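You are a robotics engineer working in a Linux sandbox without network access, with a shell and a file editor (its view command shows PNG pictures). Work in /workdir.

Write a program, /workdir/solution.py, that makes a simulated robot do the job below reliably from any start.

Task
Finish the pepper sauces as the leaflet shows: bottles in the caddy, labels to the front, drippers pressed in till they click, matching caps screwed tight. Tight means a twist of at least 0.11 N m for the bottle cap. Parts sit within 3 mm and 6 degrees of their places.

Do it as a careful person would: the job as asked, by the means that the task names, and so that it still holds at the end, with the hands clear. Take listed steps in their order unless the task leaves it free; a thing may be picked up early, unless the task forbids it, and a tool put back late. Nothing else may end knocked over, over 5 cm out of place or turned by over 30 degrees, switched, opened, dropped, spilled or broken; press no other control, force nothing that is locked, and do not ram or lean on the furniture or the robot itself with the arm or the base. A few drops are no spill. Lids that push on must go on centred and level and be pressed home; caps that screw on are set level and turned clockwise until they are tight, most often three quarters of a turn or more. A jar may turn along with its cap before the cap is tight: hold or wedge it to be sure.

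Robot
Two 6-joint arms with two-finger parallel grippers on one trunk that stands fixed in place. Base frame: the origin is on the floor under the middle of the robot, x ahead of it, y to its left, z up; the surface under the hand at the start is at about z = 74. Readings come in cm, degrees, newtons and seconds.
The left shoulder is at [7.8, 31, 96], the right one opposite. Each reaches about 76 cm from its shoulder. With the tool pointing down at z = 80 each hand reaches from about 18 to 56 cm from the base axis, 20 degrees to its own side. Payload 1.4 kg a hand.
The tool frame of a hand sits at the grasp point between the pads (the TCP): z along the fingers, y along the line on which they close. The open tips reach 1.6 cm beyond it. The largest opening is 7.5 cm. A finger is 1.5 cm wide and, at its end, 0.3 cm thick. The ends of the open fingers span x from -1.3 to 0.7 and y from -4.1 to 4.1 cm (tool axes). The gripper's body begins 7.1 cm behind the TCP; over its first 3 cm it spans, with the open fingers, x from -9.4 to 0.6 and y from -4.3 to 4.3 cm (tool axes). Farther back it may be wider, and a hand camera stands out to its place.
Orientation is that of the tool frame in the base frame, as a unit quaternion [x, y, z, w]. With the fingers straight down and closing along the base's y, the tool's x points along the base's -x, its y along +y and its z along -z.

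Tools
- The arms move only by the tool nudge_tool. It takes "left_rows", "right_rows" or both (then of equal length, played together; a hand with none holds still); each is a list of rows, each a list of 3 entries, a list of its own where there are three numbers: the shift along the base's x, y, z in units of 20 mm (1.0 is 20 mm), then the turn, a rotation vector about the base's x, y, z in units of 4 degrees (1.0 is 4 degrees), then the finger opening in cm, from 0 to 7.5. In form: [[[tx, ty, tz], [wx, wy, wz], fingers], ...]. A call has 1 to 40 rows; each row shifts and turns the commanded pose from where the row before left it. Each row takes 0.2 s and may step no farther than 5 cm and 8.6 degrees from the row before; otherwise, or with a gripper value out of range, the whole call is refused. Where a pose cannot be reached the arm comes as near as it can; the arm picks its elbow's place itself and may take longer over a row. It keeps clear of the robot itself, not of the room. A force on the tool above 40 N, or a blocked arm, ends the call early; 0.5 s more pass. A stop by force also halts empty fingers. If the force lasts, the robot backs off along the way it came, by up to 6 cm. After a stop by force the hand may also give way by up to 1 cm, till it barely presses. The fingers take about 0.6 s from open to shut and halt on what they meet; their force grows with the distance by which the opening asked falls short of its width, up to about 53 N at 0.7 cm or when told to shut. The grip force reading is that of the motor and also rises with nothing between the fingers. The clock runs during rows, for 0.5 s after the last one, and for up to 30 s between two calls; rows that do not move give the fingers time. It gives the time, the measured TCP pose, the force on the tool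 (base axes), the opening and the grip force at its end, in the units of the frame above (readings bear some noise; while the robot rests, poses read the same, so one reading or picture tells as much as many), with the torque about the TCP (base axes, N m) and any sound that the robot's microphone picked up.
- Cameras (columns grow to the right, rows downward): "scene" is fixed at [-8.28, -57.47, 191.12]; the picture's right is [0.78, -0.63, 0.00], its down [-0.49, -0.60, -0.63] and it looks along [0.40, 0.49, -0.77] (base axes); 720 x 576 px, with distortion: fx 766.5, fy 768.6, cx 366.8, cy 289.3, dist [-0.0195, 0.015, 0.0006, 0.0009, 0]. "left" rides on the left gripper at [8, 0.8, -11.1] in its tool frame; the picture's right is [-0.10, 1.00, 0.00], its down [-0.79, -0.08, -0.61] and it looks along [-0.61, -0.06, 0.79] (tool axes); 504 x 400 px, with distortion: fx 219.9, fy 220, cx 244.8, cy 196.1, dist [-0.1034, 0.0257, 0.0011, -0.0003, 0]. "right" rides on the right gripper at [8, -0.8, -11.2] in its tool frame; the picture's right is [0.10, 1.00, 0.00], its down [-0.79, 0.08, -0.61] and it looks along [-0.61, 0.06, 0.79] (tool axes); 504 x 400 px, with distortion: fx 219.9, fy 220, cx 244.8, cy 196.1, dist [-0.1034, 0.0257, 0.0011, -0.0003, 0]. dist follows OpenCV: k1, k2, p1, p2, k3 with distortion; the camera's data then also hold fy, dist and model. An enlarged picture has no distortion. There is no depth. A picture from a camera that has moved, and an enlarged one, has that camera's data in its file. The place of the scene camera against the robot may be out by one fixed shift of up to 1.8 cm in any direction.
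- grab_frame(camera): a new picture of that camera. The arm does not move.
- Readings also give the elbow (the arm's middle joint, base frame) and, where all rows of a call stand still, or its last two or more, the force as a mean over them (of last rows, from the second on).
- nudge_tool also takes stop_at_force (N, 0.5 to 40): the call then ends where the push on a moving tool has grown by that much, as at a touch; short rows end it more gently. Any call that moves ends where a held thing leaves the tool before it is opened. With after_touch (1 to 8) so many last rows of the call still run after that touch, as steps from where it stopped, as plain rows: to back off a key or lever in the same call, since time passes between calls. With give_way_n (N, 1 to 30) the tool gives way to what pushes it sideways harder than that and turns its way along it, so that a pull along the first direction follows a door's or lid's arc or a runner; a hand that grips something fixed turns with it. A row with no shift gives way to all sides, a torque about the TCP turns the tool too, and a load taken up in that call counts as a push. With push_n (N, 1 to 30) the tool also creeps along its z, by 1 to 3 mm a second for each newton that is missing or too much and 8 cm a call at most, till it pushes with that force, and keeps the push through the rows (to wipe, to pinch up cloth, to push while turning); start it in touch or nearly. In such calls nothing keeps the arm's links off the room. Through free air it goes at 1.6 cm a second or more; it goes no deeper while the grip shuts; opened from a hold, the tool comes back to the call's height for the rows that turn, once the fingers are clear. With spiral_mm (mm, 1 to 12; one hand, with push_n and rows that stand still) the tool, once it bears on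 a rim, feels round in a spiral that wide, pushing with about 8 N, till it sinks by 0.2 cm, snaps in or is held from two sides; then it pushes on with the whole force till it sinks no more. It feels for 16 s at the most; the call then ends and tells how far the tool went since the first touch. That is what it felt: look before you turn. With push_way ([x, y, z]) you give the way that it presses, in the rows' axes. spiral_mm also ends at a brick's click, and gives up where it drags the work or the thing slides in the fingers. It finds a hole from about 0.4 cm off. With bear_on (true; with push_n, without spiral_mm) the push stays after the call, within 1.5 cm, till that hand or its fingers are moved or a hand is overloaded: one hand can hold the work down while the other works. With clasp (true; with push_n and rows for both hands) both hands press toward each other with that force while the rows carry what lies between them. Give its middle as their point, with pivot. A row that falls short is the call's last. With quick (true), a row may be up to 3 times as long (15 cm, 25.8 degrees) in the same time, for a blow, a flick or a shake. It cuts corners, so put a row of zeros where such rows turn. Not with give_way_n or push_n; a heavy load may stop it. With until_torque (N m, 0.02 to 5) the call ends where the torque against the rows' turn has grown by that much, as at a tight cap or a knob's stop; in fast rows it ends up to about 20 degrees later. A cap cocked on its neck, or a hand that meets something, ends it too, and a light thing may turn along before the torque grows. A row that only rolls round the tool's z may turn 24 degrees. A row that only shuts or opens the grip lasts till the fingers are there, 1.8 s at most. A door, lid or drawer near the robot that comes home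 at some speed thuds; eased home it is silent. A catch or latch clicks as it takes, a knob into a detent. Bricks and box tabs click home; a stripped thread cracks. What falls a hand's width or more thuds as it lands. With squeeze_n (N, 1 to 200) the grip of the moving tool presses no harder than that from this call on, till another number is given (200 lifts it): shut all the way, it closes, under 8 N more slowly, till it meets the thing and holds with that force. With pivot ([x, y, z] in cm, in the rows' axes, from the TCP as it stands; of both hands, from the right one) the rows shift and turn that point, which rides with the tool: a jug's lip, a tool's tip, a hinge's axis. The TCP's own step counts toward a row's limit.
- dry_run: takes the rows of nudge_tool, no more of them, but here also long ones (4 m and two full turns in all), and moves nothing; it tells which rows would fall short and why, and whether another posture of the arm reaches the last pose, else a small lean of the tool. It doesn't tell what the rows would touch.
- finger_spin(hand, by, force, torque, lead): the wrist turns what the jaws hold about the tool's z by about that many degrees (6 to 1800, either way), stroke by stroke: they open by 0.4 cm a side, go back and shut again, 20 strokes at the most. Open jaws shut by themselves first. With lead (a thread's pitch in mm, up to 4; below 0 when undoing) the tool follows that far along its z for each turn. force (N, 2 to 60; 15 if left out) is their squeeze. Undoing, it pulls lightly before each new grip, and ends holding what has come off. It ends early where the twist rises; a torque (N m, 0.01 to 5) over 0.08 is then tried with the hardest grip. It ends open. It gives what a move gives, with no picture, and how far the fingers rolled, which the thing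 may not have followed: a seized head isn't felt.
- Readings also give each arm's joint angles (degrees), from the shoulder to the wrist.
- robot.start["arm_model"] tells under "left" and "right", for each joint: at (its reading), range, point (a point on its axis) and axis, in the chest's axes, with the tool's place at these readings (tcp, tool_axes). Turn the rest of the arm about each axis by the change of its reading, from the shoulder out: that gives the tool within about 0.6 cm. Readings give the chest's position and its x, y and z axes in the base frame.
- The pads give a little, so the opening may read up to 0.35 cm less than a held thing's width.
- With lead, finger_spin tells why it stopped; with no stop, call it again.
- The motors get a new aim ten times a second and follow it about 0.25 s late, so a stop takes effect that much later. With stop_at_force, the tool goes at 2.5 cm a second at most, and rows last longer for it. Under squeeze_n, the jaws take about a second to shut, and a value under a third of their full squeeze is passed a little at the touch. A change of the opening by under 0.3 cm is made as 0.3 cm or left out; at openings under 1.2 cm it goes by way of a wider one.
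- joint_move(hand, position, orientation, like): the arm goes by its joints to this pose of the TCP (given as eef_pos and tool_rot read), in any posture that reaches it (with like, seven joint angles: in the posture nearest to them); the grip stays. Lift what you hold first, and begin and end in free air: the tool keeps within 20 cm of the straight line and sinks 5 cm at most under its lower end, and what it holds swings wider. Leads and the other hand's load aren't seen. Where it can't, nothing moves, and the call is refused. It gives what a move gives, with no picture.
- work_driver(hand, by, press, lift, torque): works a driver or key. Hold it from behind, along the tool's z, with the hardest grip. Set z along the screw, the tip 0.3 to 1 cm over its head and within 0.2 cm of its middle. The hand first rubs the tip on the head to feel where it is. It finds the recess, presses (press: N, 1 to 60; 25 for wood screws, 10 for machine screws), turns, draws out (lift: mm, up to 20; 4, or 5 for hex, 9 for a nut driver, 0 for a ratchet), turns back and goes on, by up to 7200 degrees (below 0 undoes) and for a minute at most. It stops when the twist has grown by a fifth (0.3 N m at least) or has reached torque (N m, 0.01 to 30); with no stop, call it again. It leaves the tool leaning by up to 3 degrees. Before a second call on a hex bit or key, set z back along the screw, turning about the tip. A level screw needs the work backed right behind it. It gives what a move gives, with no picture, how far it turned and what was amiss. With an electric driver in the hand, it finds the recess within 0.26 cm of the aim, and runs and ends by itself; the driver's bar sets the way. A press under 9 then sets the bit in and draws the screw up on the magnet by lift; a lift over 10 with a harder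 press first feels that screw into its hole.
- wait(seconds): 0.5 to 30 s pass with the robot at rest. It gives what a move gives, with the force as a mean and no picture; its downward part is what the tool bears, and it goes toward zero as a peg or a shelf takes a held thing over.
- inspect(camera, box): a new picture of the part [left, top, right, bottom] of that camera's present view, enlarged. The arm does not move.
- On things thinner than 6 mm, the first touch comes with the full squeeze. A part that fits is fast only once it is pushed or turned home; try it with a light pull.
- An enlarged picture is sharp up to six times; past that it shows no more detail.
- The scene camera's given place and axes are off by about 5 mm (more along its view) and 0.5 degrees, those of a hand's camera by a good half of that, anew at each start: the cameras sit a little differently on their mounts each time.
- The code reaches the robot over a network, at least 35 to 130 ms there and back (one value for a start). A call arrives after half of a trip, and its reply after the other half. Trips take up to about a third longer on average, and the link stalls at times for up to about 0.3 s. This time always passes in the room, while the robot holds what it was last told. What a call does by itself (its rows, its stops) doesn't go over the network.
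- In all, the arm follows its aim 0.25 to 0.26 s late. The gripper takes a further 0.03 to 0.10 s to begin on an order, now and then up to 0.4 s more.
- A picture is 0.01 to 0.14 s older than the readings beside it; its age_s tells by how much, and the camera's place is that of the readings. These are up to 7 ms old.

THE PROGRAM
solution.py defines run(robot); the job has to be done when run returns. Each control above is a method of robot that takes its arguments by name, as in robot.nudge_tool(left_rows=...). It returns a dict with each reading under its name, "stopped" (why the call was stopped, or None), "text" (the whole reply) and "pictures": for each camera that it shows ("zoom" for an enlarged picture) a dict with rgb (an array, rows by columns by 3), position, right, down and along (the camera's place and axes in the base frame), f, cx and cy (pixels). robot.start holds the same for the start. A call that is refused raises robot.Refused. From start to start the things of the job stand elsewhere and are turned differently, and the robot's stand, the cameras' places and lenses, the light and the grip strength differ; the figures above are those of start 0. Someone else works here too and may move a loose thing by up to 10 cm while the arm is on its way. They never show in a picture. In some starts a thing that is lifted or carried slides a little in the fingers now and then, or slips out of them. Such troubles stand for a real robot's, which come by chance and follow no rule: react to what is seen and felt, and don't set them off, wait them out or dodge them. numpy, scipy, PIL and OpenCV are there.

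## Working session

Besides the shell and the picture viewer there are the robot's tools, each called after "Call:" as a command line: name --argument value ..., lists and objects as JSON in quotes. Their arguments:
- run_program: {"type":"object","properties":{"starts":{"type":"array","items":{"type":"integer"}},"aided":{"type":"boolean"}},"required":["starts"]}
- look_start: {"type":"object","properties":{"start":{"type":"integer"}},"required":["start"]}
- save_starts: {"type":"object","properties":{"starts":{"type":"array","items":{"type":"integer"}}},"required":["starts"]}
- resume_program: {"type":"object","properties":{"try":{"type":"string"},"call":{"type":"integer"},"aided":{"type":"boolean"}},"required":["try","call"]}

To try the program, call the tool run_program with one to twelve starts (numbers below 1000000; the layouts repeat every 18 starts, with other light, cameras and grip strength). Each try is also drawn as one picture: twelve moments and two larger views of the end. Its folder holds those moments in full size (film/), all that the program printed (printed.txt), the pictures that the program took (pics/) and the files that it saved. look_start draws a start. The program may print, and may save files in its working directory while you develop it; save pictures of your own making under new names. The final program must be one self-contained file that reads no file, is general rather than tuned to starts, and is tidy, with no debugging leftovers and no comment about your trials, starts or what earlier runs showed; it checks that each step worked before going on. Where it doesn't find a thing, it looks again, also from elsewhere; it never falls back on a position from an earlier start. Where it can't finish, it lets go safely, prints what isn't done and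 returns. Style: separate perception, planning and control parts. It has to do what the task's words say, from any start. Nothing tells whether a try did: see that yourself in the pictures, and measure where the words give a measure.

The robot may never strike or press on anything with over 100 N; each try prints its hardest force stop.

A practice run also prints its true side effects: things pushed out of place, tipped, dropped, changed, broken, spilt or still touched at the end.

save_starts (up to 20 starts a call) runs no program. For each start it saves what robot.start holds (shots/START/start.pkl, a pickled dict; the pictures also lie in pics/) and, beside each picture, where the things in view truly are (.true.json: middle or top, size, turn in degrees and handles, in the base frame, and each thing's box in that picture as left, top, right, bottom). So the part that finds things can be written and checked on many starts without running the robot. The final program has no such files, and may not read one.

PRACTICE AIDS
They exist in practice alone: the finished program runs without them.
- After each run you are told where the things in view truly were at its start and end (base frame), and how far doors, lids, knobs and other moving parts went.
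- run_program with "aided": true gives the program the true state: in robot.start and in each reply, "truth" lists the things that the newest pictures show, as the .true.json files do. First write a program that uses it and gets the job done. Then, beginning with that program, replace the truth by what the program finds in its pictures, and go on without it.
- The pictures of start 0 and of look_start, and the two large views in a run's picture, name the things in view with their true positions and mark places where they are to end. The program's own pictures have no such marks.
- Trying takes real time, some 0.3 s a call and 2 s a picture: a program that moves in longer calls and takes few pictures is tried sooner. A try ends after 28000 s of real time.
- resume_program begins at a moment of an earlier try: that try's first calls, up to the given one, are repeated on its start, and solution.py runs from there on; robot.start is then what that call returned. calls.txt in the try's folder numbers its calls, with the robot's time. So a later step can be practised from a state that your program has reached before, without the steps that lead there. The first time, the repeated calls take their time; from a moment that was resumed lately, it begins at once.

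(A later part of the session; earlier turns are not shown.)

```bash
cd /workdir/dev; wc -l src/*.py; cat src/a_geometry.py src/b_perception.py
```

```text
   282 src/a_geometry.py
   309 src/b_perception.py
   166 src/b_scene.py
   182 src/c_planning.py
   223 src/c_tasks.py
   306 src/d_control.py
   169 src/e_looking.py
   401 src/f_job.py
  2038 total
"""Finish the pepper sauce set: bottles into the caddy, drippers pressed in, caps screwed tight.

Lengths are in cm and angles in degrees. A pose is a 4 x 4 matrix in the base frame.
The file has five parts: geometry, perception, planning, control and the job itself.
"""
import contextlib
import functools
import itertools

import cv2
import numpy as np
from numpy.linalg import inv, norm
from scipy.ndimage import gaussian_filter1d
from scipy.spatial.transform import Rotation

# ======================================================================================
# Geometry: poses and the shapes of the parts and of the hand
# ======================================================================================

TABLE = 74.0
UP = np.array([0.0, 0.0, 1.0])
COLOURS = ("green", "yellow", "red")    # left to right, as on the leaflet and the caddy's strip
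POCKET_PITCH, POCKET_FLOOR, CADDY_TOP = 7.5, 1.0, 4.0
BOTTLE_TOP, CAP_TOP, REST_TOP, REST_PITCH = 11.8, 3.5, 1.6, 5.0
CAP_LOOSE, CAP_TIGHT = BOTTLE_TOP - 0.65, BOTTLE_TOP - 1.25     # where a cap's rim stands on its bottle
PLUG, FLANGE, SPOUT = 0.81, 0.93, 1.75  # a dripper's frame lies on the underside of its flange
FINGERTIP, OPEN = 1.6, 7.5


def turn(vector):
    """The rotation matrix of a rotation vector. Like the helpers below, it also takes stacks."""
    vector = np.array(vector, float)
    return Rotation.from_rotvec(vector.reshape(-1, 3), degrees=True).as_matrix().reshape(*vector.shape, 3)


def turn_of(frame):
    matrix = frame[..., :3, :3]
    return Rotation.from_matrix(matrix.reshape(-1, 3, 3)).as_rotvec(degrees=True).reshape(matrix.shape[:-1])


def about_z(angle):
    return turn(np.multiply.outer(angle, UP))


def spun(angle):
    return pose(rotation=about_z(angle))


def pose(position=(0, 0, 0), rotation=np.eye(3)):
    result = np.zeros((*np.broadcast_shapes(np.shape(position)[:-1], rotation.shape[:-2]), 4, 4))
    result[..., :3, :3], result[..., :3, 3], result[..., 3, 3] = rotation, position, 1
    return result


def place_of(frame):
    return frame[..., :3, 3]


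def upright(place, yaw=0.0, z=TABLE):
    return pose(np.asarray(place, float)[..., :2] @ np.eye(2, 3) + z * UP, about_z(yaw))


def apply(frame, points):
    offset = place_of(frame) if np.ndim(points) == 1 or frame.ndim == 2 else place_of(frame)[..., None, :]
    return np.asarray(points, float) @ frame[..., :3, :3].swapaxes(-1, -2) + offset


def shifted(frame, shift):
    return pose(shift) @ frame


def wrap(angle, period=360.0):
    return (angle + period / 2) % period - period / 2


def bearing(vector):
    return np.degrees(np.arctan2(vector[..., 1], vector[..., 0]))


def yaw_of(frame):
    return bearing(frame[..., :3, 0])


def tilt_of(frame):
    """How far a frame's z leans from the vertical, whether it points up or down."""
    return np.degrees(np.arccos(np.minimum(np.abs(frame[..., 2, 2]), 1)))


def levelled(frame, point):
    """The upright pose with the same turn about z that leaves one point of the frame where it is."""
    return pose(apply(frame, point), about_z(yaw_of(frame))) @ pose(-np.asarray(point, float))


def apart(a, b):
    return norm(a[..., :2, 3] - b[..., :2, 3], axis=-1)


def misfit(a, b):
    """How far two upright poses are apart, or turned against each other, as a share of what counts as out of place."""
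    return np.maximum(apart(a, b) / 5, np.abs(wrap(yaw_of(a) - yaw_of(b))) / 30)


def glide(start, end, shares):
    """Poses at some shares of the way from one upright pose to another."""
    shares = np.asarray(shares, float)
    return shifted(start @ spun(shares * wrap(yaw_of(end) - yaw_of(start))), np.multiply.outer(shares, place_of(end - start)))


def grid(*axes):
    return np.stack(np.meshgrid(*axes, indexing="ij"), -1).reshape(-1, len(axes)).astype(float)


def hand_pose(position, heading, tilt=0.0):
    """The fingers point down, then swing forward by `tilt`; the camera trails the heading."""
    return pose(position, about_z(heading) @ turn(np.multiply.outer(tilt, [0, -1, 0])) @ np.diag([-1.0, 1.0, -1.0]))


def heading_of(hand):
    return bearing(hand[..., :3, 1]) - 90.0


class Loft:
    """A solid through level sections, each a rounded rectangle.

    A section is (z, half length, half width, corner radius, mark[, x, y]). Its mark tells how its
    rim shows in a picture: 1 as a crease, 0 only in silhouette, -1 not dependably.
    """

    def __init__(self, sections, at=(0, 0), hole=False, glass=False):
        table = np.array([(*row, 0, 0)[:7] for row in sections], float)
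        table[:, 5:] += at
        self.table, self.hole, self.glass, self.sharp = table, hole, glass, table[:, 3].max() == 0
        count = 1 if self.sharp else 9
        angles = np.concatenate([np.linspace(0, np.pi / 2, count) + k * np.pi / 2 for k in range(4)])
        signs = np.repeat([[1, 1], [-1, 1], [-1, -1], [1, -1]], count, 0)
        outward = np.c_[np.cos(angles), np.sin(angles)]
        self.rings = np.array([np.c_[signs * [a - r + 1e-4, b - r + 1e-4] + r * outward + [x, y],
                                     np.full(len(angles), z)] for z, a, b, r, _, x, y in table])
        self.next = np.roll(self.rings, -1, 1)
        self.normals = np.cross(self.next[1:] - self.rings[:-1], self.rings[1:] - self.next[:-1])

    def depth(self, points):
        """How far points lie inside the solid; negative outside."""
        z, table = points[..., 2], self.table
        a, b, r, x, y = (np.interp(z, table[:, 0], table[:, k]) for k in (1, 2, 3, 5, 6))
        dx, dy = np.abs(points[..., 0] - x) - a + r, np.abs(points[..., 1] - y) - b + r
        side = r - np.hypot(np.maximum(dx, 0), np.maximum(dy, 0)) - np.minimum(np.maximum(dx, dy), 0)
        return np.minimum(side, np.minimum(z - table[0, 0], table[-1, 0] - z + self.hole))

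    def cloud(self, spacing=1.5):
        """Points that fill a sharp loft, or lie round the rims of a round one."""
        if not self.sharp:
            return self.rings[:, ::4].reshape(-1, 3)
        table, points = self.table, []
        for z in np.linspace(table[0, 0], table[-1, 0], int(np.ptp(table[:, 0]) / spacing) + 2):
            a, b, x, y = (np.interp(z, table[:, 0], table[:, k]) for k in (1, 2, 5, 6))
            points.append(grid(*(np.linspace(m - h, m + h, int(2 * h / spacing) + 2) for m, h in ((x, a), (y, b))), [z]))
        return np.vstack(points)

    def edges(self, eye):
        """Starts and ends of the silhouette and crease segments, seen from `eye`."""
        facing = np.einsum("ijk,ijk->ij", self.normals, eye - self.rings[:-1]) > 0
        row = np.ones((1, facing.shape[1]), bool)
        faces = np.vstack([row & (eye[2] < self.table[0, 0]), facing, row & (eye[2] > self.table[-1, 0])])
        mark = self.table[:, 4:5]
        rim = ((faces[:-1] != faces[1:]) & (mark >= 0)) | ((faces[:-1] | faces[1:]) & (mark > 0))
        before = np.roll(facing, 1, 1)
        side = (facing | before) if self.sharp else (facing != before)
        if self.hole:
            rim, side = row & (mark > 0), side & False
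        return (np.vstack([self.rings[rim], self.rings[:-1][side]]),
                np.vstack([self.next[rim], self.rings[1:][side]]))


class Shape:
    """A union of lofts, less the lofts that are holes."""

    def __init__(self, *lofts):
        self.lofts = lofts
        self.solids = [loft for loft in lofts if not loft.hole]
        self.corners = np.vstack([loft.rings.reshape(-1, 3) for loft in self.solids])
        self.middle = (self.corners.min(0) + self.corners.max(0)) / 2
        self.bottom = self.corners[:, 2].min() * UP
        self.radius = norm(self.corners - self.middle, axis=1).max()
        self.cloud = np.vstack([loft.cloud() for loft in self.solids])
        rim = lofts[0].rings[0][::1 if lofts[0].sharp else 4]
        self.foot = np.linspace(rim, np.roll(rim, 1, 0), 12 if lofts[0].sharp else 2, endpoint=False).reshape(-1, 3)

    def depth(self, points):
        depth = np.max([loft.depth(points) for loft in self.solids], 0)
        for loft in self.lofts:
            if loft.hole:
                depth = np.minimum(depth, -loft.depth(points))
        return depth

    def edges(self, eye):
        starts, ends = zip(*(loft.edges(eye) for loft in self.lofts))
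        return np.vstack(starts), np.vstack(ends)


def circle(z, radius, mark=0):
    return z, radius, radius, radius, mark


def dripper_head(z=0.0):
    return (Loft([circle(z, 0.99), circle(z + FLANGE, 1.0, 1), circle(z + 1.09, 0.51)]),
            Loft([circle(z + 1.09, 0.51, -1), circle(z + SPOUT, 0.305, 1)]),
            Loft([circle(z + SPOUT - 0.2, 0.12), circle(z + SPOUT, 0.12, 1)], hole=True))


@functools.lru_cache(64)
def hand_shape(opening):
    """The two fingers and the gripper's body, in the tool frame."""
    profile = ((-7.5, -9.4, 2.2), (-5.2, -6.0, 2.2), (-3.0, -3.5, 1.3), (-1.3, -2.2, 0.6), (1.6, -0.35, 0.25))
    fingers = [Loft([(z, (0.58 - back) / 2, thick / 2, 0, 0, (0.58 + back) / 2, sign * (opening + thick) / 2)
                     for z, back, thick in profile]) for sign in (-1, 1)]
    return Shape(*fingers, Loft([(-11.0, 5.0, 5.6, 0, 0, -4.4, 0), (-6.0, 4.1, 5.6, 0, 0, -3.5, 0)]))


CADDY = Shape(Loft([(0, 11.8, 4.0, 0, -1), (CADDY_TOP, 11.8, 4.0, 0, 1)]),
              *(Loft([(POCKET_FLOOR, 2.07, 2.07, 0, 0), (3.77, 2.07, 2.07, 0, 1), (CADDY_TOP, 2.25, 2.25, 0, 1)],
                     (k * POCKET_PITCH, 0), hole=True) for k in (-1, 0, 1)))
NECK = Shape(Loft([circle(9.0, 1.095, -1), circle(10.41, 1.107, -1)]),
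             Loft([circle(10.41, 1.107, 1), circle(11.735, 1.113, 1), circle(BOTTLE_TOP, 1.075)], glass=True),
             Loft([circle(11.0, 0.647), circle(11.75, 0.647, 1), circle(BOTTLE_TOP, 0.9)], hole=True))
BOTTLE = Shape(Loft([(0, 1.97, 1.97, 0.5, 0), (7.8, 1.97, 1.97, 0.5, 0), (9.48, 0.79, 0.79, 0.17, -1)]), *NECK.lofts)
CAP = Shape(Loft([circle(0, 1.495), circle(3.33, 1.495, 1), circle(CAP_TOP, 1.35, 1)]))
DRIPPER_HEAD = Shape(*dripper_head())
DRIPPER = Shape(*dripper_head(), Loft([circle(-PLUG, 0.507), circle(-0.65, 0.64), circle(0, 0.64, -1)]))
PLUGGED = Shape(*BOTTLE.solids, *dripper_head(BOTTLE_TOP))
REST = Shape(Loft([(0, 7.5, 2.0, 0, -1), (REST_TOP, 7.5, 2.0, 0, 1)]))


class Thing:
    """A part of the job. It rides on its carrier, which is another part or an arm, or lies loose."""

    def __init__(self, name, shape, colour, period=0):
        self.name, self.shape, self.colour = name, shape, colour
        self.period = period        # the turn after which its shape looks the same; 0 if it is round
        self.faces = np.zeros(360 // (period or 360))   # evidence for each side being the front
        self.carrier = self.local = self.seat = None
        self.turned = 0.0           # how far a cap has been screwed on
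        self.doubt = 0.0            # how far off its place may be

    @property
    def known(self):
        return self.local is not None and (not self.seated or self.carrier.known)

    @property
    def seated(self):
        return isinstance(self.carrier, Thing)

    @property
    def base(self):
        """The thing at the bottom of its stack."""
        return self.carrier.base if self.seated else self

    @property
    def pose(self):
        return self.local if self.carrier is None else self.carrier.pose @ self.local

    def put(self, frame, carrier=None):
        self.carrier, self.local = carrier, frame if carrier is None else inv(carrier.pose) @ frame

    def sit(self, carrier, seat):
        self.carrier, self.local, self.seat = carrier, seat, seat

    def forget(self):
        self.carrier = self.local = None
        self.faces[:] = 0

    def rides_on(self, other):
        return self.carrier is other or (self.seated and self.carrier.rides_on(other))

    @property
    def front(self):
        """The turn from its pose to the one that has its label or strip toward -y, or None while in doubt."""
        order = np.argsort(self.faces)
        best, second = self.faces[order[-1]], self.faces[order[-2]]
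        if best - second > 0.5 and (best > 0.5 or second < -0.5):
            return spun(order[-1] * self.period)
        return None


# ======================================================================================
# Perception: colour masks, coarse matching and edge fitting of the known shapes
# ======================================================================================

USUAL_WOOD = np.array([0.15, 0.26, 5.12])


def chroma(rgb):
    """Log red over green, log green over blue, and log brightness."""
    log = np.log(cv2.GaussianBlur(rgb, (0, 0), 0.8).astype(np.float32) + 8)
    return np.dstack([log[..., 0] - log[..., 1], log[..., 1] - log[..., 2], log.mean(2)])


def camera_pose(picture):
    axes = np.array([picture["right"], picture["down"], picture["along"]]).T
    return pose(picture["position"], Rotation.from_matrix(axes).as_matrix())


class View:
    """A picture without distortion and the pose of its camera. Colours count from the table's wood."""

    def __init__(self, picture, frame, wood=USUAL_WOOD):
        self.rgb, self.frame = np.ascontiguousarray(picture["rgb"]), frame
        self.f, self.centre = float(picture["f"]), np.array([picture["cx"], picture["cy"]], float)
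        self.size = np.array(self.rgb.shape[1::-1])
        self.blind = np.zeros(self.rgb.shape[:2], np.uint8)
        if "dist" in picture:
            lens = np.array([[self.f, 0, self.centre[0]], [0, self.f, self.centre[1]], [0, 0, 1]])
            raw = lens.copy()
            raw[1, 1] = picture.get("fy", self.f)
            self.rgb = cv2.undistort(self.rgb, raw, np.asarray(picture["dist"], float), None, lens)
        self.log = np.log(self.rgb.astype(np.float32) + 20)
        self.tint = chroma(self.rgb) - np.asarray(wood, np.float32)

    @property
    def eye(self):
        return self.frame[:3, 3]

    def project(self, points):
        local = (np.asarray(points) - self.eye) @ self.frame[:3, :3]
        return self.f * local[..., :2] / np.maximum(local[..., 2:], 0.5) + self.centre

    def ray(self, pixels):
        flat = (np.asarray(pixels, float) - self.centre) / self.f
        return np.concatenate([flat, np.ones(flat.shape[:-1] + (1,))], -1) @ self.frame[:3, :3].T

    def on_level(self, pixels, z):
        ray = self.ray(pixels)
        return self.eye + ray * (z - self.eye[2]) / np.minimum(ray[..., 2:], -1e-3)

    def lookup(self, image, points):
        """The image's values at points in space, and which of the points are in open view."""
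        pixels = np.rint(self.project(points)).astype(int)
        inside = ((pixels >= 3) & (pixels < self.size - 3)).all(-1)
        x, y = np.moveaxis(np.clip(pixels, 0, self.size - 1), -1, 0)
        return image[y, x], inside & (self.blind[y, x] == 0)

    def silhouette(self, shape, frame, glass=1):
        image = np.zeros(self.blind.shape, np.uint8)
        for loft in shape.solids:
            rings = np.clip(self.project(apply(frame, loft.rings)), -5000, 5000)
            for band in zip(rings[:-1], rings[1:]):
                hull = cv2.convexHull(np.rint(np.vstack(band)).astype(np.int32))
                cv2.fillConvexPoly(image, hull, glass if loft.glass else 1)
        return image

    def in_sight(self, points, others):
        """Which of the points are in open view, with none of the other things before them."""
        toward = (self.eye - points) / norm(self.eye - points, axis=1, keepdims=True)
        sight, seen = points[:, None] + toward[:, None] * np.linspace(0.3, 18, 36)[:, None], self.lookup(self.blind, points)[1]
        for shape, frame in others:
            seen &= ~(shape.depth(apply(inv(frame), sight)) > -0.1).any(1)
        return seen

    def hidden(self, shape, frame, others):
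        """Where the hand, or others of the things that stand nearer, hide a shape."""
        hidden, distance = self.blind > 0, norm(apply(frame, shape.middle) - self.eye)
        for other, other_frame in others:
            if norm(apply(other_frame, other.middle) - self.eye) < distance:
                hidden |= self.silhouette(other, other_frame) > 0
        return hidden

    def mask(self, colour):
        a, b, light = np.moveaxis(self.tint, 2, 0)
        if colour == "green":
            olive = (a < 0) & (b > 0.2) & ((b < 0.55) | (light < -0.6))
            return olive | (a < -0.19) & (b > -0.08) & (a < b - 0.3)
        if colour == "yellow":
            return (a > -0.15) & (a < 0.36) & (b > 0.28) & (b > 1.8 * a + 0.12) & ~self.mask("green")
        if colour == "red":
            return (a > 0.33) & (b < 0.9 * a - 0.27)
        if colour == "brown":
            return (a > 0.09) & (a < 0.55) & (b > 0.9 * a - 0.27) & (b < 1.2 * a + 0.07)
        if colour == "white":
            return (a < -0.03) & (a > -0.25) & (b < -0.07) & (light > -0.75)
        if colour == "wood":
            return (np.abs(a - 0.01) < 0.08) & (b > -0.1) & (b < 0.2) & (light > -0.9)
        return (a > -0.17) & (a < 0.08) & (b > -0.35) & (b < 0.15)      # paper, in any light


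def wood_colour(view):
    """The table's colour for this camera, from the stretch of it in front of the robot."""
    tint, seen = view.lookup(view.tint, grid(range(30, 60), range(-40, 40), [TABLE]))
    wood = tint[seen & (np.abs(tint[:, 0]) < 0.15) & (np.abs(tint[:, 1] - 0.03) < 0.16) & (tint[:, 2] > -0.8)]
    return USUAL_WOOD + (np.median(wood, 0) if len(wood) > 40 else 0)


def table_edge(view, nearest):
    """How near to the robot the picture shows unbroken table, going back from x = `nearest`."""
    wood = view.mask("wood") & (view.tint[..., 2] > -0.5)
    for x in np.arange(nearest, 12, -0.5):
        values, seen = view.lookup(wood, grid([x], range(-20, 21), [TABLE]))
        if seen.sum() < 12 or values[seen].mean() < 0.6:
            break
        nearest = x
    return nearest


def visible_edges(view, shape, frame, others, spacing=4.0):
    """Points along the shape's edges that nothing hides, with the edges' directions."""
    eye = apply(inv(frame), view.eye)
    starts, ends = shape.edges(eye)
    lengths = norm(view.project(apply(frame, ends)) - view.project(apply(frame, starts)), axis=1).clip(1e-6, 2000)
    run = np.r_[0, np.cumsum(lengths)]
    at = np.arange(spacing / 2, run[-1], spacing)
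    index = np.searchsorted(run, at) - 1
    along = (ends - starts)[index]
    points = starts[index] + along * ((at - run[index]) / lengths[index])[:, None]
    shown = view.lookup(view.blind, apply(frame, points))[1]
    points, along = points[shown], along[shown]
    toward = (eye - points) / norm(eye - points, axis=1, keepdims=True)
    sight = points[:, None] + toward[:, None] * np.r_[0, np.geomspace(0.1, 14, 30)][:, None]
    hidden = (shape.depth(sight) > 0.03).any(1)
    for other, other_frame in others:
        hidden |= (other.depth(apply(inv(other_frame) @ frame, sight)) > 0.03).any(1)
    return points[~hidden], along[~hidden] / norm(along[~hidden], axis=1, keepdims=True)


def edge_pixels(view, frame, points, along):
    """Where edge points lie in the picture, and the directions across their edges."""
    pixels = view.project(apply(frame, points))
    tangents = view.project(apply(frame, points + 0.01 * along)) - pixels
    return pixels, tangents[:, ::-1] * [1, -1] / (norm(tangents, axis=1, keepdims=True) + 1e-12)


def edge_strength(slope):
    """A change of colour counts for more than one of brightness, which a shadow also makes."""
    grey = slope.mean(-1, keepdims=True)
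    return np.sqrt(grey[..., 0] ** 2 + 3 * ((slope - grey) ** 2).sum(-1))


def profiles(image, pixels, normals, steps):
    """The image across each of the points, averaged a little way along the edge."""
    tangents = normals[:, ::-1] * [1, -1]
    taps = (pixels[:, None, None] + normals[:, None, None] * steps[:, None, None]
            + tangents[:, None, None] * np.arange(-2.0, 3.0)[:, None]).astype(np.float32).reshape(len(pixels), -1, 2)
    values = cv2.remap(np.float32(image), taps[..., 0], taps[..., 1], cv2.INTER_LINEAR, borderMode=cv2.BORDER_REPLICATE)
    return values.reshape(len(pixels), len(steps), 5, -1).mean(2)


def edge_peaks(view, pixels, normals, reach, mask=None, expected=None):
    """Offsets and strengths of the edges across each point: those of the picture, or those of a
    mask that run the same way round as the expected one's."""
    steps = np.arange(-reach - 3, reach + 4.0)
    slope = gaussian_filter1d(profiles(view.log if mask is None else mask, pixels, normals, steps),
                              1.0, 1, order=1, mode="nearest")
    if mask is None:
        strength = edge_strength(slope)
    else:
        sense = np.rint(np.diff(profiles(expected, pixels, normals, np.array([-2.5, 2.5]))[..., 0]))
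        strength = 0.25 * np.maximum(slope[..., 0] * sense, 0)
    before, here, after = strength[:, 2:-4], strength[:, 3:-3], strength[:, 4:-2]
    offsets = steps[3:-3] + 0.5 * (before - after) / np.minimum(before - 2 * here + after, -1e-6)
    return offsets, np.where((here > before) & (here >= after) & (here > 0.012), here, 0)


class Fit:
    """A fitted pose, with the share and the number of the edge points that the picture bears out."""

    def __init__(self, frame, share=0.0, count=0, spread=None):
        self.frame, self.share, self.count, self.score = frame, share, count, 0.0
        self.spread = np.full(6, 9.0) if spread is None else spread

    def merit(self):
        return self.share + self.score / 2

    @property
    def sure(self):
        return self.share > 0.78 and self.score > 0.45 and self.count > 30


def fit_edges(view, shape, guess, slack, others=(), mask=None, axes=np.eye(4)):
    """Move the shape till its edges lie on the picture's, and first on a mask's outline if one is given.
    `slack` is the doubt in the guess: three shifts along and three turns about the `axes`."""
    axes, rough, reaches = np.kron(np.eye(2), axes[:3, :3]), () if mask is None else (16, 8), (5, 3, 3)
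    prior = axes @ np.diag(np.r_[slack[:3], np.radians(slack[3:])] ** -2.0) @ axes.T
    frame = guess
    for stage, reach in enumerate((*rough, *reaches)):
        points, along = visible_edges(view, shape, frame, others)
        if len(points) < 10:
            return Fit(frame)
        pixels, normals = edge_pixels(view, frame, points, along)
        outline = (mask, view.silhouette(shape, frame, glass=0)) if stage < len(rough) else ()
        offsets, strengths = edge_peaks(view, pixels, normals, reach, *outline)
        for width in np.geomspace(0.6 * reach, max(0.25 * reach, 0.7), 4):
            world, middle = apply(frame, points), apply(frame, shape.middle)
            gaps = offsets - ((view.project(world) - pixels) * normals).sum(1, keepdims=True)
            votes = np.sqrt(np.minimum(strengths / 0.08, 1)) * np.exp(-0.5 * (gaps / width) ** 2)
            best = np.arange(len(points)), votes.argmax(1)
            gap, vote = gaps[best], votes[best]
            local = (world - view.eye) @ view.frame[:3, :3]
            pull = np.c_[normals, -(normals * local[:, :2]).sum(1) / local[:, 2]] * view.f / local[:, 2:]
            pull = pull @ view.frame[:3, :3].T
            jacobian = np.c_[pull, np.cross(world - middle, pull)]
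            weighted = jacobian.T * vote / (2 * width) ** 2
            back = np.r_[apply(guess, shape.middle) - middle, np.radians(turn_of(guess @ inv(frame)))]
            normal = weighted @ jacobian + prior
            step = np.linalg.solve(normal, weighted @ gap + prior @ back)
            rotation = turn(np.degrees(step[3:])) @ frame[:3, :3]
            frame = pose(middle + step[:3] - rotation @ shape.middle, rotation)
    good = (vote > 0.1) & (np.abs(gap) < 1.3)
    spread = np.sqrt(np.diag(inv(normal)))
    return Fit(frame, good.mean(), good.sum(), np.r_[spread[:3], np.degrees(spread[3:])])


def match_edges(view, shape, guess, radius, depth, others=()):
    """Try every place within `radius` across the view and `depth` along it, and give the one at
    which the shape's edges meet the most edges of the picture."""
    points, along = visible_edges(view, shape, guess, others)
    if len(points) < 10:
        return guess
    local, normals = apply(inv(view.frame) @ guess, points), edge_pixels(view, guess, points, along)[1]
    middle = np.median(local, 0)
    scale = min(1.0, 30 * middle[2] / view.f / max(radius, 0.9))
    image = cv2.GaussianBlur(cv2.resize(view.log, None, fx=scale, fy=scale, interpolation=cv2.INTER_AREA), (0, 0), 0.9)
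    down, right = np.gradient(image, axis=(0, 1))
    maps = [np.sqrt(np.minimum(edge_strength(right * np.cos(angle) + down * np.sin(angle)) / 0.08, 1))
            for angle in np.arange(8) * np.pi / 8]
    maps = np.array([np.pad(strength - cv2.GaussianBlur(strength, (0, 0), 3.0), 1) for strength in maps], np.float32)
    bins = np.rint(np.arctan2(normals[:, 1], normals[:, 0]) * 8 / np.pi).astype(int) % 8
    across, best = np.linspace(-radius, radius, 2 * int(radius * view.f * scale / middle[2]) + 3), (-np.inf,)
    for farther in np.linspace(-depth, depth, 2 * int(np.ceil(depth / 0.2)) + 1):
        shift = middle * farther / middle[2]
        moved = (local + shift)[:, None]
        pixels = view.f * (moved[..., :2] + across[:, None]) / np.maximum(moved[..., 2:], 0.5) + view.centre
        x, y = np.moveaxis(np.clip(np.rint((pixels + 0.5) * scale + 0.5).astype(int), 0, np.array(maps.shape[:0:-1]) - 1), -1, 0)
        score = maps[bins[:, None, None], y[:, :, None], x[:, None, :]].mean(0) - 0.02 * np.add.outer(across ** 2, across ** 2) / radius ** 2
        row, column = np.unravel_index(score.argmax(), score.shape)
        best = max(best, (score[row, column], *(shift + [across[column], across[row], 0])))
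    return shifted(guess, view.frame[:3, :3] @ best[1:])


def match_mask(view, shape, guess, mask, radius, others=()):
    """Slide the shape over its level, by up to `radius`, to where its silhouette best covers the
    mask and its surroundings do not. Gives the pose and a score from -1 to 1."""
    middle = apply(guess, shape.middle)
    per_cm = view.f / max(norm(middle - view.eye), 1.0)
    evidence, inside = np.where(view.hidden(shape, guess, others), 0, 2.0 * mask - 1), view.silhouette(shape, guess, glass=0)
    scale = min(1.0, 7.0 / per_cm * max(1.0, 3.0 / shape.radius))
    evidence, inside = (cv2.resize(image.astype(np.float32), None, fx=scale, fy=scale, interpolation=cv2.INTER_AREA)
                        for image in (evidence, inside))
    if inside.sum() < 6:
        return guess, -1.0
    band = 2 * max(2, int(0.25 * np.sqrt(inside.sum()) ** 0.85)) + 1
    around = cv2.dilate(inside, np.ones((band, band))) - inside
    kernel = 0.6 * inside / inside.sum() - 0.4 * around / max(around.sum(), 1)
    x, y, w, h = cv2.boundingRect((kernel != 0).astype(np.uint8))
    pad = int(radius * per_cm * scale) + 1
    window = cv2.copyMakeBorder(evidence, pad, pad, pad, pad, cv2.BORDER_CONSTANT)[y:y + h + 2 * pad, x:x + w + 2 * pad]
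    _, score, _, where = cv2.minMaxLoc(cv2.matchTemplate(window, kernel[y:y + h, x:x + w], cv2.TM_CCORR))
    moved = view.on_level(view.project(middle) + (np.array(where) - pad) / scale, middle[2])
    return shifted(guess, moved - middle), score


def match_pockets(view, guess, others):
    """Slide the caddy lengthwise to where its pockets cover the dark stretches of its top."""
    top = grid(np.arange(-14, 14, 0.1), (-1.5, 0, 1.5), [CADDY_TOP])
    light, seen = view.lookup(view.tint[..., 2], apply(guess, top))[0], view.in_sight(apply(guess, top), others)
    best = (0.5, guess)
    for shift in np.arange(-3, 3, 0.1):
        used, wood = seen & (np.abs(top[:, 0] - shift) < 11.5), np.abs(wrap(top[:, 0] - shift, POCKET_PITCH)) > 2.15
        if min((used & wood).sum(), (used & ~wood).sum()) > 45:
            best = max(best, (np.corrcoef(light[used], wood[used])[0, 1], guess @ pose([shift, 0, 0])), key=lambda match: match[0])
    return best[1]


def fingertip_rays(view, tips):
    """The directions in which the two open fingertips are seen, or None against a dark background."""
    rays = []
    for tip in view.project(tips):
        half = int(view.f * 0.06)
        left, top = np.rint(tip - half).astype(int)
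        light = view.tint[max(top, 0):top + 2 * half, max(left, 0):left + 2 * half, 2]
        if light.shape != (2 * half, 2 * half):
            return None
        dark, bright = np.percentile(light[-half // 2:], 8), np.median(light[:half])
        level = np.log((np.exp(dark) + np.exp(bright)) / 2)
        _, labels, stats, _ = cv2.connectedComponentsWithStats((light < min(level, dark + 0.6)).astype(np.uint8))
        finger = np.bincount(labels[-1], minlength=2)[1:].argmax() + 1
        if bright - dark < 0.7 or finger >= len(stats) or stats[finger, cv2.CC_STAT_TOP] < 3:
            return None
        rows, columns = np.nonzero(labels == finger)
        apex = rows <= rows.min() + view.f * 0.004
        if np.ptp(columns[apex]) > view.f * 0.025:
            return None
        rays.append(view.ray([left + columns[apex].mean(), top + rows.min() - 0.5]))
    return rays
```

```bash
cd /workdir/dev; cat src/b_scene.py src/c_planning.py
```

```text
def seeds(view, thing, known):
    """Places at which the picture shows a large enough patch of the thing's colour with table round it,
    and none of the known things."""
    mask, wood = np.uint8(view.mask(thing.colour) & (view.blind == 0)), view.mask("wood")
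    for other in known:
        if other.colour == thing.colour:
            mask[cv2.dilate(view.silhouette(other.shape, other.pose), np.ones((5, 5))) > 0] = 0
    mask = cv2.morphologyEx(cv2.morphologyEx(mask, cv2.MORPH_OPEN, np.ones((2, 2))), cv2.MORPH_CLOSE, np.ones((5, 5)))
    count, labels, stats, middles = cv2.connectedComponentsWithStats(mask)
    found = []
    for label in range(1, count):
        frame, area = upright(view.on_level(middles[label], TABLE + thing.shape.middle[2])), stats[label, cv2.CC_STAT_AREA]
        if area > 15 and 15 < frame[0, 3] < 80 and abs(frame[1, 3]) < 65:
            share = area / max(view.silhouette(thing.shape, frame, glass=0).sum(), 1)
            near, far = (cv2.dilate(np.uint8(labels == label), np.ones((size, size))) for size in (5, 13))
            if 0.2 < share < 3 and wood[far > near].mean() > 0.25:
                found.append((abs(np.log(share / 0.8)), frame))
    return [frame for _, frame in sorted(found, key=lambda seed: seed[0])[:3]]


def share_of(view, mask, points, others=()):
    """The share of the points that lie on the mask, of those in plain sight, and the share in plain sight."""
    values, seen = view.lookup(mask, points)[0], view.in_sight(points, others)
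    return values[seen].sum() / max(seen.sum(), 1), seen.mean()


def coverage(view, thing, frame, others):
    """How well a thing's colour fills its outline, but for labels and the like, and keeps within it; at most 1.
    A thing that is mostly hidden gets the benefit of the doubt where it is known to be."""
    inside, mask = view.silhouette(thing.shape, frame, glass=0), view.mask(thing.colour)
    distance = norm(apply(frame, thing.shape.middle) - view.eye)
    band = np.ones((2 * int(0.8 * view.f / max(distance, 8)) + 1,) * 2)
    around = (cv2.dilate(inside, band) > inside) & (view.blind == 0)
    for other in others:
        around &= view.silhouette(*other) == 0
    shown = (inside > 0) & ~view.hidden(thing.shape, frame, others)
    if shown.sum() < 0.2 * inside.sum() + 20:
        return 0.5 if thing.known and apart(frame, thing.pose) < 1.5 else 0.0
    return min(mask[shown].mean() / (0.7 if thing.period else 0.9), 1) - mask[around].sum() / (around.sum() + 1)


class Scene:
    """Where the parts are, as last seen."""

    def __init__(self):
        self.caddy, self.rest = Thing("caddy", CADDY, "brown", 180), Thing("dripper rest", REST, "brown", 180)
        self.bottles = {colour: Thing(colour + " bottle", BOTTLE, colour, 90) for colour in COLOURS}
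        self.caps = {colour: Thing(colour + " cap", CAP, colour) for colour in COLOURS}
        self.drippers = [Thing("dripper", DRIPPER, "white") for _ in COLOURS]
        self.things = [self.caddy, *self.bottles.values(), self.rest, *self.drippers, *self.caps.values()]
        for slot, dripper in enumerate(self.drippers, -1):
            dripper.sit(self.rest, pose([slot * REST_PITCH, 0, REST_TOP]))
        self.near_edge = 60.0

    def loose(self):
        return [thing for thing in self.things if thing.known and thing.carrier is None]

    def missing(self):
        return [thing for thing in self.things if thing.local is None]

    def riders(self, carrier):
        return [thing for thing in self.things if thing.carrier is carrier]

    def pocket(self, colour):
        """Where a bottle belongs in the caddy's frame, with its label toward the caddy's strip; None till the label is found."""
        place, front = pose([(COLOURS.index(colour) - 1) * POCKET_PITCH, 0, POCKET_FLOOR]), self.bottles[colour].front
        return None if front is None else self.caddy.front @ place @ inv(front)

    def around(self, thing, frame):
        """The shapes and poses of what may hide a thing that stands at `frame`."""
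        nearby = [(other.shape, other.pose) for other in self.things
                  if other is not thing and other.known and not other.rides_on(thing)]
        riding = [(rider.shape, frame @ rider.local) for rider in self.riders(thing)]
        riding += [(top.shape, frame @ rider.local @ top.local) for rider in self.riders(thing) for top in self.riders(rider)]
        return riding + [(shape, at) for shape, at in nearby if apart(at, frame) < shape.radius + thing.shape.radius + 14]

    def gap(self, shape, frame, ignore=()):
        """How far a shape at each of some upright poses stays from the loose things."""
        points = np.vstack([apply(other.pose, other.shape.cloud) for other in self.loose() if other not in ignore])
        out = np.abs(apply(inv(frame), points)[..., :2]) - shape.foot[:, :2].max(0)
        return norm(np.maximum(out, 0), axis=-1).min(-1)

    def examine(self, view, thing, guess, radius, yaws, lean):
        """The best fit of an upright thing near a guess, for a camera whose lean is in doubt by `lean`.
        Its `score` tells how well its colour fills its outline."""
        shape, mask = thing.shape, view.mask(thing.colour)
        shift = max(1.0, np.radians(lean) * norm(place_of(guess) - view.eye))
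        slack = np.array([shift, shift, shift, lean + 1.5, lean + 1.5, 6 if thing.period else 0.1])

        def fitted(frame, outline=None):
            fit = fit_edges(view, shape, frame, slack, self.around(thing, frame), outline)
            fit.score = coverage(view, thing, fit.frame, self.around(thing, fit.frame))
            return fit

        trials = [match_mask(view, shape, guess @ spun(yaw), mask, radius, self.around(thing, guess)) for yaw in yaws]
        fits = [fitted(frame, mask) for frame, score in sorted(trials, key=lambda trial: -trial[1])[:3] if score > 0.1]
        best = max(fits, key=Fit.merit, default=Fit(guess))
        if thing.known and radius < 5 and not best.sure:
            best = max(best, fitted(match_edges(view, shape, guess, 1.5, 1.0, self.around(thing, guess))), key=Fit.merit)
        start = levelled(best.frame if radius > 2 else guess, shape.middle)
        for yaw in (0, -10, 10, -20, 20)[:5 if shape is BOTTLE else 1]:
            if best.score > 0.4 and (best.share < 0.86 or yaw == 0):
                frame = match_edges(view, shape, start @ spun(yaw), 1.0, 1.0, self.around(thing, start))
                best = max(best, fitted(frame), key=Fit.merit)
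        if shape is CADDY and best.score > 0.4:
            others = self.around(thing, best.frame)
            for frame in (match_edges(view, shape, best.frame, 2.5, 2.5, others), match_pockets(view, best.frame, others)):
                best = max(best, fitted(frame), key=Fit.merit)
        return best

    def track_held(self, view, thing, hand):
        """The best fit of a held thing, which may have slid between the pads and pivoted about them."""
        others = [other for other in self.around(thing, thing.pose) if other[0] is not REST]
        best = Fit(thing.pose)
        for radius, pivot in itertools.product((0.9, 2.5), (0, 4, -4, 9, -9, 15, -15, 23, -23, 32, -32)):
            if best.share > (0.88 if radius < 1 and abs(pivot) < 20 else 0.7):
                break
            start = hand @ pose(rotation=turn([0, pivot, 0])) @ thing.local
            guess = match_edges(view, thing.shape, start, radius, radius / 2, others)
            fit = fit_edges(view, thing.shape, guess, np.array([0.4, 0.12, 0.4, 1, 3, 1]), others, axes=hand)
            if fit.share > best.share + 0.04:
                best = fit
        return best

    def track_standing(self, view, thing):
        """The best fit of a thing that stands close before the hand. Of a bottle with a dripper in it
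        little shows but faint glass, so that is kept to the height that its pocket gives it."""
        others = [other for other in self.around(thing, thing.pose) if other[0] is not REST]
        if not any(rider.shape is DRIPPER for rider in self.riders(thing)):
            shape = DRIPPER_HEAD if thing.shape is DRIPPER else thing.shape
            guess = match_edges(view, shape, thing.pose, 0.9, 0.5, others)
            return fit_edges(view, shape, guess, np.array([0.3, 0.3, 0.3, 0.5, 0.5, 1]), others)
        others = [other for other in others if other[0] is not DRIPPER or apart(other[1], thing.pose) > 2]
        guess = match_edges(view, PLUGGED, thing.pose, 0.9, 0.25, others)
        neck, level = (apply(frame, BOTTLE_TOP * UP) for frame in (guess, thing.carrier.pose @ thing.seat))
        guess = shifted(guess, view.on_level(view.project(neck), level[2]) - neck)
        return fit_edges(view, PLUGGED, guess, np.array([0.3, 0.3, 0.03, 0.5, 0.5, 1]), others)

    def stands_free(self, view, thing, frame):
        """Whether the table shows round the foot of a thing, as it does not round a drawing or a part of another."""
        ring = thing.shape.foot * (1 + 1.2 / np.abs(thing.shape.foot).max(0).clip(0.1))
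        wood, seen = share_of(view, view.mask("wood"), apply(frame, ring), [(thing.shape, frame), *self.around(thing, frame)])
        middle = apply(frame, thing.shape.middle)
        inside = [other.shape.solids[0].depth(apply(inv(other.pose), middle) * [1, 1, 0] + UP) > -1
                  for other in self.loose() if other is not thing]
        return wood > 0.45 and seen > 0.1 and not any(inside)

    def face_points(self, thing, side):
        """Where a bottle's label or the caddy's strip would be if this side were its front, and the way it faces."""
        patch = grid(np.linspace(-10, 10, 30), [-4], [1.8, 2.5, 3.2]) if thing is self.caddy else grid(
            np.linspace(-1.1, 1.1, 7), [-2], np.linspace(4.3, 7.2, 9))
        frame = thing.pose @ spun(side * thing.period)
        return apply(frame, patch), -frame[:3, 1]

    def read_faces(self, view, thing):
        """Add what a picture shows of a bottle's label or of the caddy's strip."""
        others = self.around(thing, thing.pose)
        for side in range(len(thing.faces)):
            points, normal = self.face_points(thing, side)
            toward = view.eye - points.mean(0)
            if normal @ toward > 0.2 * norm(toward):
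                paper, seen = share_of(view, view.mask("paper"), points, others)
                plain = share_of(view, view.mask(thing.colour), points, others)[0]
                thing.faces[side] += (seen > 0.4) * seen * (int(paper > 0.4) - int(paper < 0.15 and plain > 0.4))


# ======================================================================================
# Planning: what the arms can reach, and ways that keep clear of things
# ======================================================================================

JOINTS = [0, 1, 3, 4, 5, 6]     # the arm model lists a seventh joint, which is fixed
SHOULDER, ELBOW = 1, 2
SPILL = 30.0                    # how far an open bottle may lean


class Kinematics:
    """One arm's joints, built from the robot's own model."""

    def __init__(self, model, chest):
        self.rest = np.array(model["at"])[JOINTS]
        self.low, self.high = np.array(model["range"], float)[JOINTS].T
        self.low[ELBOW] += 10       # a nearly straight elbow is of no use
        self.points = apply(chest, np.array(model["point"])[JOINTS])
        axes = np.array(model["axis"])[JOINTS] @ chest[:3, :3].T
        self.axes = axes / norm(axes, axis=1, keepdims=True)
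        self.tool = chest @ pose(model["tcp"], Rotation.from_matrix(np.array(model["tool_axes"]).T).as_matrix())
        self.shoulder = self.points[0]

    def forward(self, joints):
        """The tool's pose, its shift and turn per degree of each joint, and the joints' places."""
        spins = turn(self.axes * (joints - self.rest)[..., None])
        links = pose(self.points - (spins @ self.points[..., None])[..., 0], spins)
        for k in range(1, 6):
            links[..., k, :, :] = links[..., k - 1, :, :] @ links[..., k, :, :]
        axes, points = ((links[..., :3, :3] @ own[..., None])[..., 0] for own in (self.axes, self.points))
        points, tool = points + place_of(links), links[..., -1, :, :] @ self.tool
        shifts = np.radians(np.cross(axes, place_of(tool)[..., None, :] - points))
        return tool, np.concatenate([shifts, axes], -1).swapaxes(-1, -2), points

    def radial(self, point):
        return bearing(point - self.shoulder)

    def distance(self, point):
        return norm((point - self.shoulder)[..., :2], axis=-1)

    def twist(self, tool):
        """The hand's heading, counted from the way out from the shoulder."""
        return wrap(heading_of(tool) - self.radial(place_of(tool)))

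    def inverse(self, target, joints=None, slack=0.002):
        """Joints for poses. They are not numbers where a pose is missed by more than `slack` cm, or ten times as many degrees."""
        if joints is None:
            joints = np.tile(self.rest, (*target.shape[:-2], 1))
            joints[..., 0] += self.axes[0, 2] * (self.radial(place_of(target)) - self.radial(place_of(self.tool)))
            joints[..., 5] += self.axes[5, 2] * (self.twist(target) - self.twist(self.tool))
        scale = np.array([1, 1, 1, 0.1, 0.1, 0.1])
        for _ in range(20):
            tool, jacobian, _ = self.forward(joints)
            error = scale * np.concatenate([place_of(target - tool), turn_of(target @ inv(tool))], -1)
            miss = norm(error, axis=-1, keepdims=True)
            if miss.max() < 0.002:
                break
            back = jacobian.swapaxes(-1, -2) * scale
            pull = (back @ error[..., None])[..., 0]
            back = back * np.where(pull > 0, joints < self.high, joints > self.low)[..., None]
            step = np.linalg.solve(back @ back.swapaxes(-1, -2) + 2e-5 * np.eye(6), back @ error[..., None])[..., 0]
            joints = np.clip(joints + step * 25 / np.maximum(np.abs(step).max(-1, keepdims=True), 25), self.low, self.high)
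        return np.where(miss < slack, joints, np.nan)

    def margin(self, joints):
        """Degrees left to the nearest joint limit."""
        return np.nan_to_num(np.minimum(joints - self.low, self.high - joints).min(-1), nan=-90.0)

    def straight(self, start, target, step=2.5):
        """Poses along a straight way with gentle ends. The heading turns the way round that the wrist allows."""
        swing = self.twist(target) - self.twist(start) + wrap(self.radial(place_of(target)) - self.radial(place_of(start)))
        shift, lean = place_of(target - start), turn_of(about_z(-swing) @ target[:3, :3] @ start[:3, :3].T)
        count = int(1.4 * max(norm(shift) / step, np.hypot(swing, norm(lean)) / 7.0)) + 1
        share = np.arange(1, count + 1) / count
        share -= 0.4 * np.sin(2 * np.pi * share) / (2 * np.pi)
        return pose(place_of(start) + np.outer(share, shift),
                    about_z(swing * share) @ turn(np.outer(share, lean)) @ start[:3, :3])


def box(low, high, frame=np.eye(4)):
    return inv(frame @ pose(np.add(low, high) / 2)), np.subtract(high, low) / 2


class Space:
    """The room that an arm has: between the parts, the robot, the parked other arm and the unsurveyed surroundings."""

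    def __init__(self, scene, arms):
        self.scene, self.arms = scene, arms
        self.fixed = [box((-99, -47, 0), (15, 47, 85))]
        self.fixed += [box(arm.kinematics.shoulder + [-6, -6, -20], arm.kinematics.shoulder + [6, 6, 9]) for arm in arms]
        self.bounds, self.taken, self.leeway = [], np.zeros((0, 3)), 0.0

    def fence(self):
        """Keep the arms to the stretch of table that the parts take up: beyond it stand the leaflets and other things."""
        scene, self.bounds = self.scene, []
        corners = apply(scene.caddy.pose, CADDY.foot) - [1.5, 0, 0]
        self.taken = np.vstack([self.taken, corners, *(place_of(thing.pose) for thing in scene.loose())])
        for low, high, beside, gap, lean in ((0, 99, 2, 7.0, 20.0), (-99, 5, 4, 4.3, 8.0), (-99, 15, 12, 4.3, 8.0)):
            own = self.taken[(self.taken[:, 1] > low - beside) & (self.taken[:, 1] < high + beside)]
            foot = pose((own[:, 0].max(initial=40) + gap + self.leeway, 0, TABLE), turn([0, lean, 0]))
            self.bounds.append(box((0, low, 0), (40, high, 27), foot))
        self.bounds.append(box((15, max(self.taken[:, 1].max() + 14, 44), 0), (99, 199, 110)))
        self.bounds.append(box((15, -199, 0), (99, min(self.taken[:, 1].min() - 11, -39), 110)))

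    def widen(self):
        """Venture a little farther out, where the fence leaves no way to do the job."""
        self.leeway = min(self.leeway + 1.0, 3.0)
        self.fence()

    def clearance(self, arm, joints, opening, load=None, ignore=()):
        """The least gap to anything, for each of some postures. The fingers may come close to the table."""
        boxes = self.fixed + self.bounds
        for thing in self.scene.things:
            if thing.known and thing not in ignore and thing.base is not load:
                boxes += [box(loft.rings.min((0, 1)), loft.rings.max((0, 1)), thing.pose) for loft in thing.shape.solids]
        tools, balls = arm.balls(joints)
        cloud = apply(tools, hand_shape(round(opening, 1)).cloud)
        gaps = np.minimum(cloud[..., 2].min(1) + 2, (balls[..., 2] - balls[..., 3]).min(1)) - TABLE
        if load is not None:
            cloud = np.concatenate([cloud, apply(tools @ load.local, load.shape.cloud)], 1)
            gaps = np.minimum(gaps, SPILL - tilt_of(tools @ load.local) if load.shape is BOTTLE else np.inf)
        points = np.concatenate([balls[..., :3], cloud], 1).astype(np.float32)
        radii = np.r_[balls[0, :, 3], np.zeros(cloud.shape[1])]
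        for frame, half in boxes:
            out = np.abs(apply(frame, points)) - half
            gaps = np.minimum(gaps, (norm(np.maximum(out, 0), axis=-1) + np.minimum(out.max(-1), 0) - radii).min(1))
        other = self.arms[arm is self.arms[0]]
        theirs = other.balls(other.solve(other.parking))[1]
        between = norm(balls[:, :, None, :3] - theirs[:, :3], axis=-1) - balls[:, :, None, 3] - theirs[:, 3]
        return np.minimum(gaps, between.min((1, 2)) - 2)

    def cost(self, arm, tools, opening, load=None, ignore=()):
        """How awkward each of some hand poses is; infinite where it is out of reach or blocked."""
        flat = tools.reshape(-1, 4, 4)
        joints, cost = arm.solve(flat), np.full(len(flat), np.inf)
        margin = arm.kinematics.margin(joints)
        good = margin > 2
        if good.any():
            gaps = self.clearance(arm, joints[good], opening, load, ignore)
            cramped = np.maximum(2.0 - gaps, 0) ** 2 + 4 * np.maximum(1 - margin[good] / 15, 0) ** 2
            cost[good] = np.where(gaps > 0.25, cramped, np.inf)
        return cost.reshape(tools.shape[:-2])

    @staticmethod
    def detours(kinematics, start, target):
        """Poses along ways from one pose to another: straight, then going up and in toward the shoulder more and more."""
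        ends = np.array([start, target])
        reach = kinematics.distance(place_of(ends))[:, None]
        yield kinematics.straight(start, target)
        for rise, pull in sorted(grid([0, 4, 8, 12, 17], [0, 4, 9, 15]).tolist(), key=sum):
            inward = (kinematics.shoulder - place_of(ends)) * [1, 1, 0] / reach * np.clip(reach - 30, 0, pull)
            stops = start, *shifted(ends, inward + np.outer(ends[:, 2, 3].max() + rise - ends[:, 2, 3], UP)), target
            yield np.concatenate([kinematics.straight(a, b) for a, b in zip(stops, stops[1:])])

    @staticmethod
    def escapes(kinematics, start, goal, gaps):
        """Ways by the joints alone that leave both ends farther and farther, each time to where there is most room."""
        steps = np.random.default_rng(0).normal(0, (4, 7, 9, 9, 6, 6), (120, 6))
        out, back = [start], [goal]
        for _ in range(5):
            for leg in (out, back):
                ways = np.linspace(leg[-1], np.clip(leg[-1] + steps, kinematics.low + 3, kinematics.high - 3), 5)[1:]
                room = gaps(ways.reshape(-1, 6)).reshape(4, -1)
                leg += list(ways[:, np.argmax(3 * np.minimum(room.min(0), 2) + np.minimum(room[-1], 10))])
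            between = np.linspace(out[-1], back[-1], int(np.abs(out[-1] - back[-1]).max() / 3.5) + 2)
            yield np.vstack([out, between, back[::-1]])

    def way(self, arm, target):
        """Joints along a clear way to a pose; or None."""
        gaps = functools.partial(self.clearance, arm, opening=arm.width if arm.load else max(arm.width, arm.opening), load=arm.load)
        goal, best = arm.solve(target), (-np.inf, None)
        if np.isnan(goal).any():
            return None
        wanted = min(3.0, gaps(np.array([arm.joints, goal])).min() - 0.15)
        enough = min(wanted - 0.5, 0.8)
        for paths, bar in ((map(arm.solve, self.detours(arm.kinematics, arm.pose, target)), wanted),
                           (self.escapes(arm.kinematics, arm.joints, goal, gaps), enough)):
            while best[0] < bar and (path := next(paths, None)) is not None:
                if not np.isnan(path).any():
                    best = max(best, (gaps(path).min(), path), key=lambda choice: choice[0])
        return best[1] if best[0] >= enough else None
```

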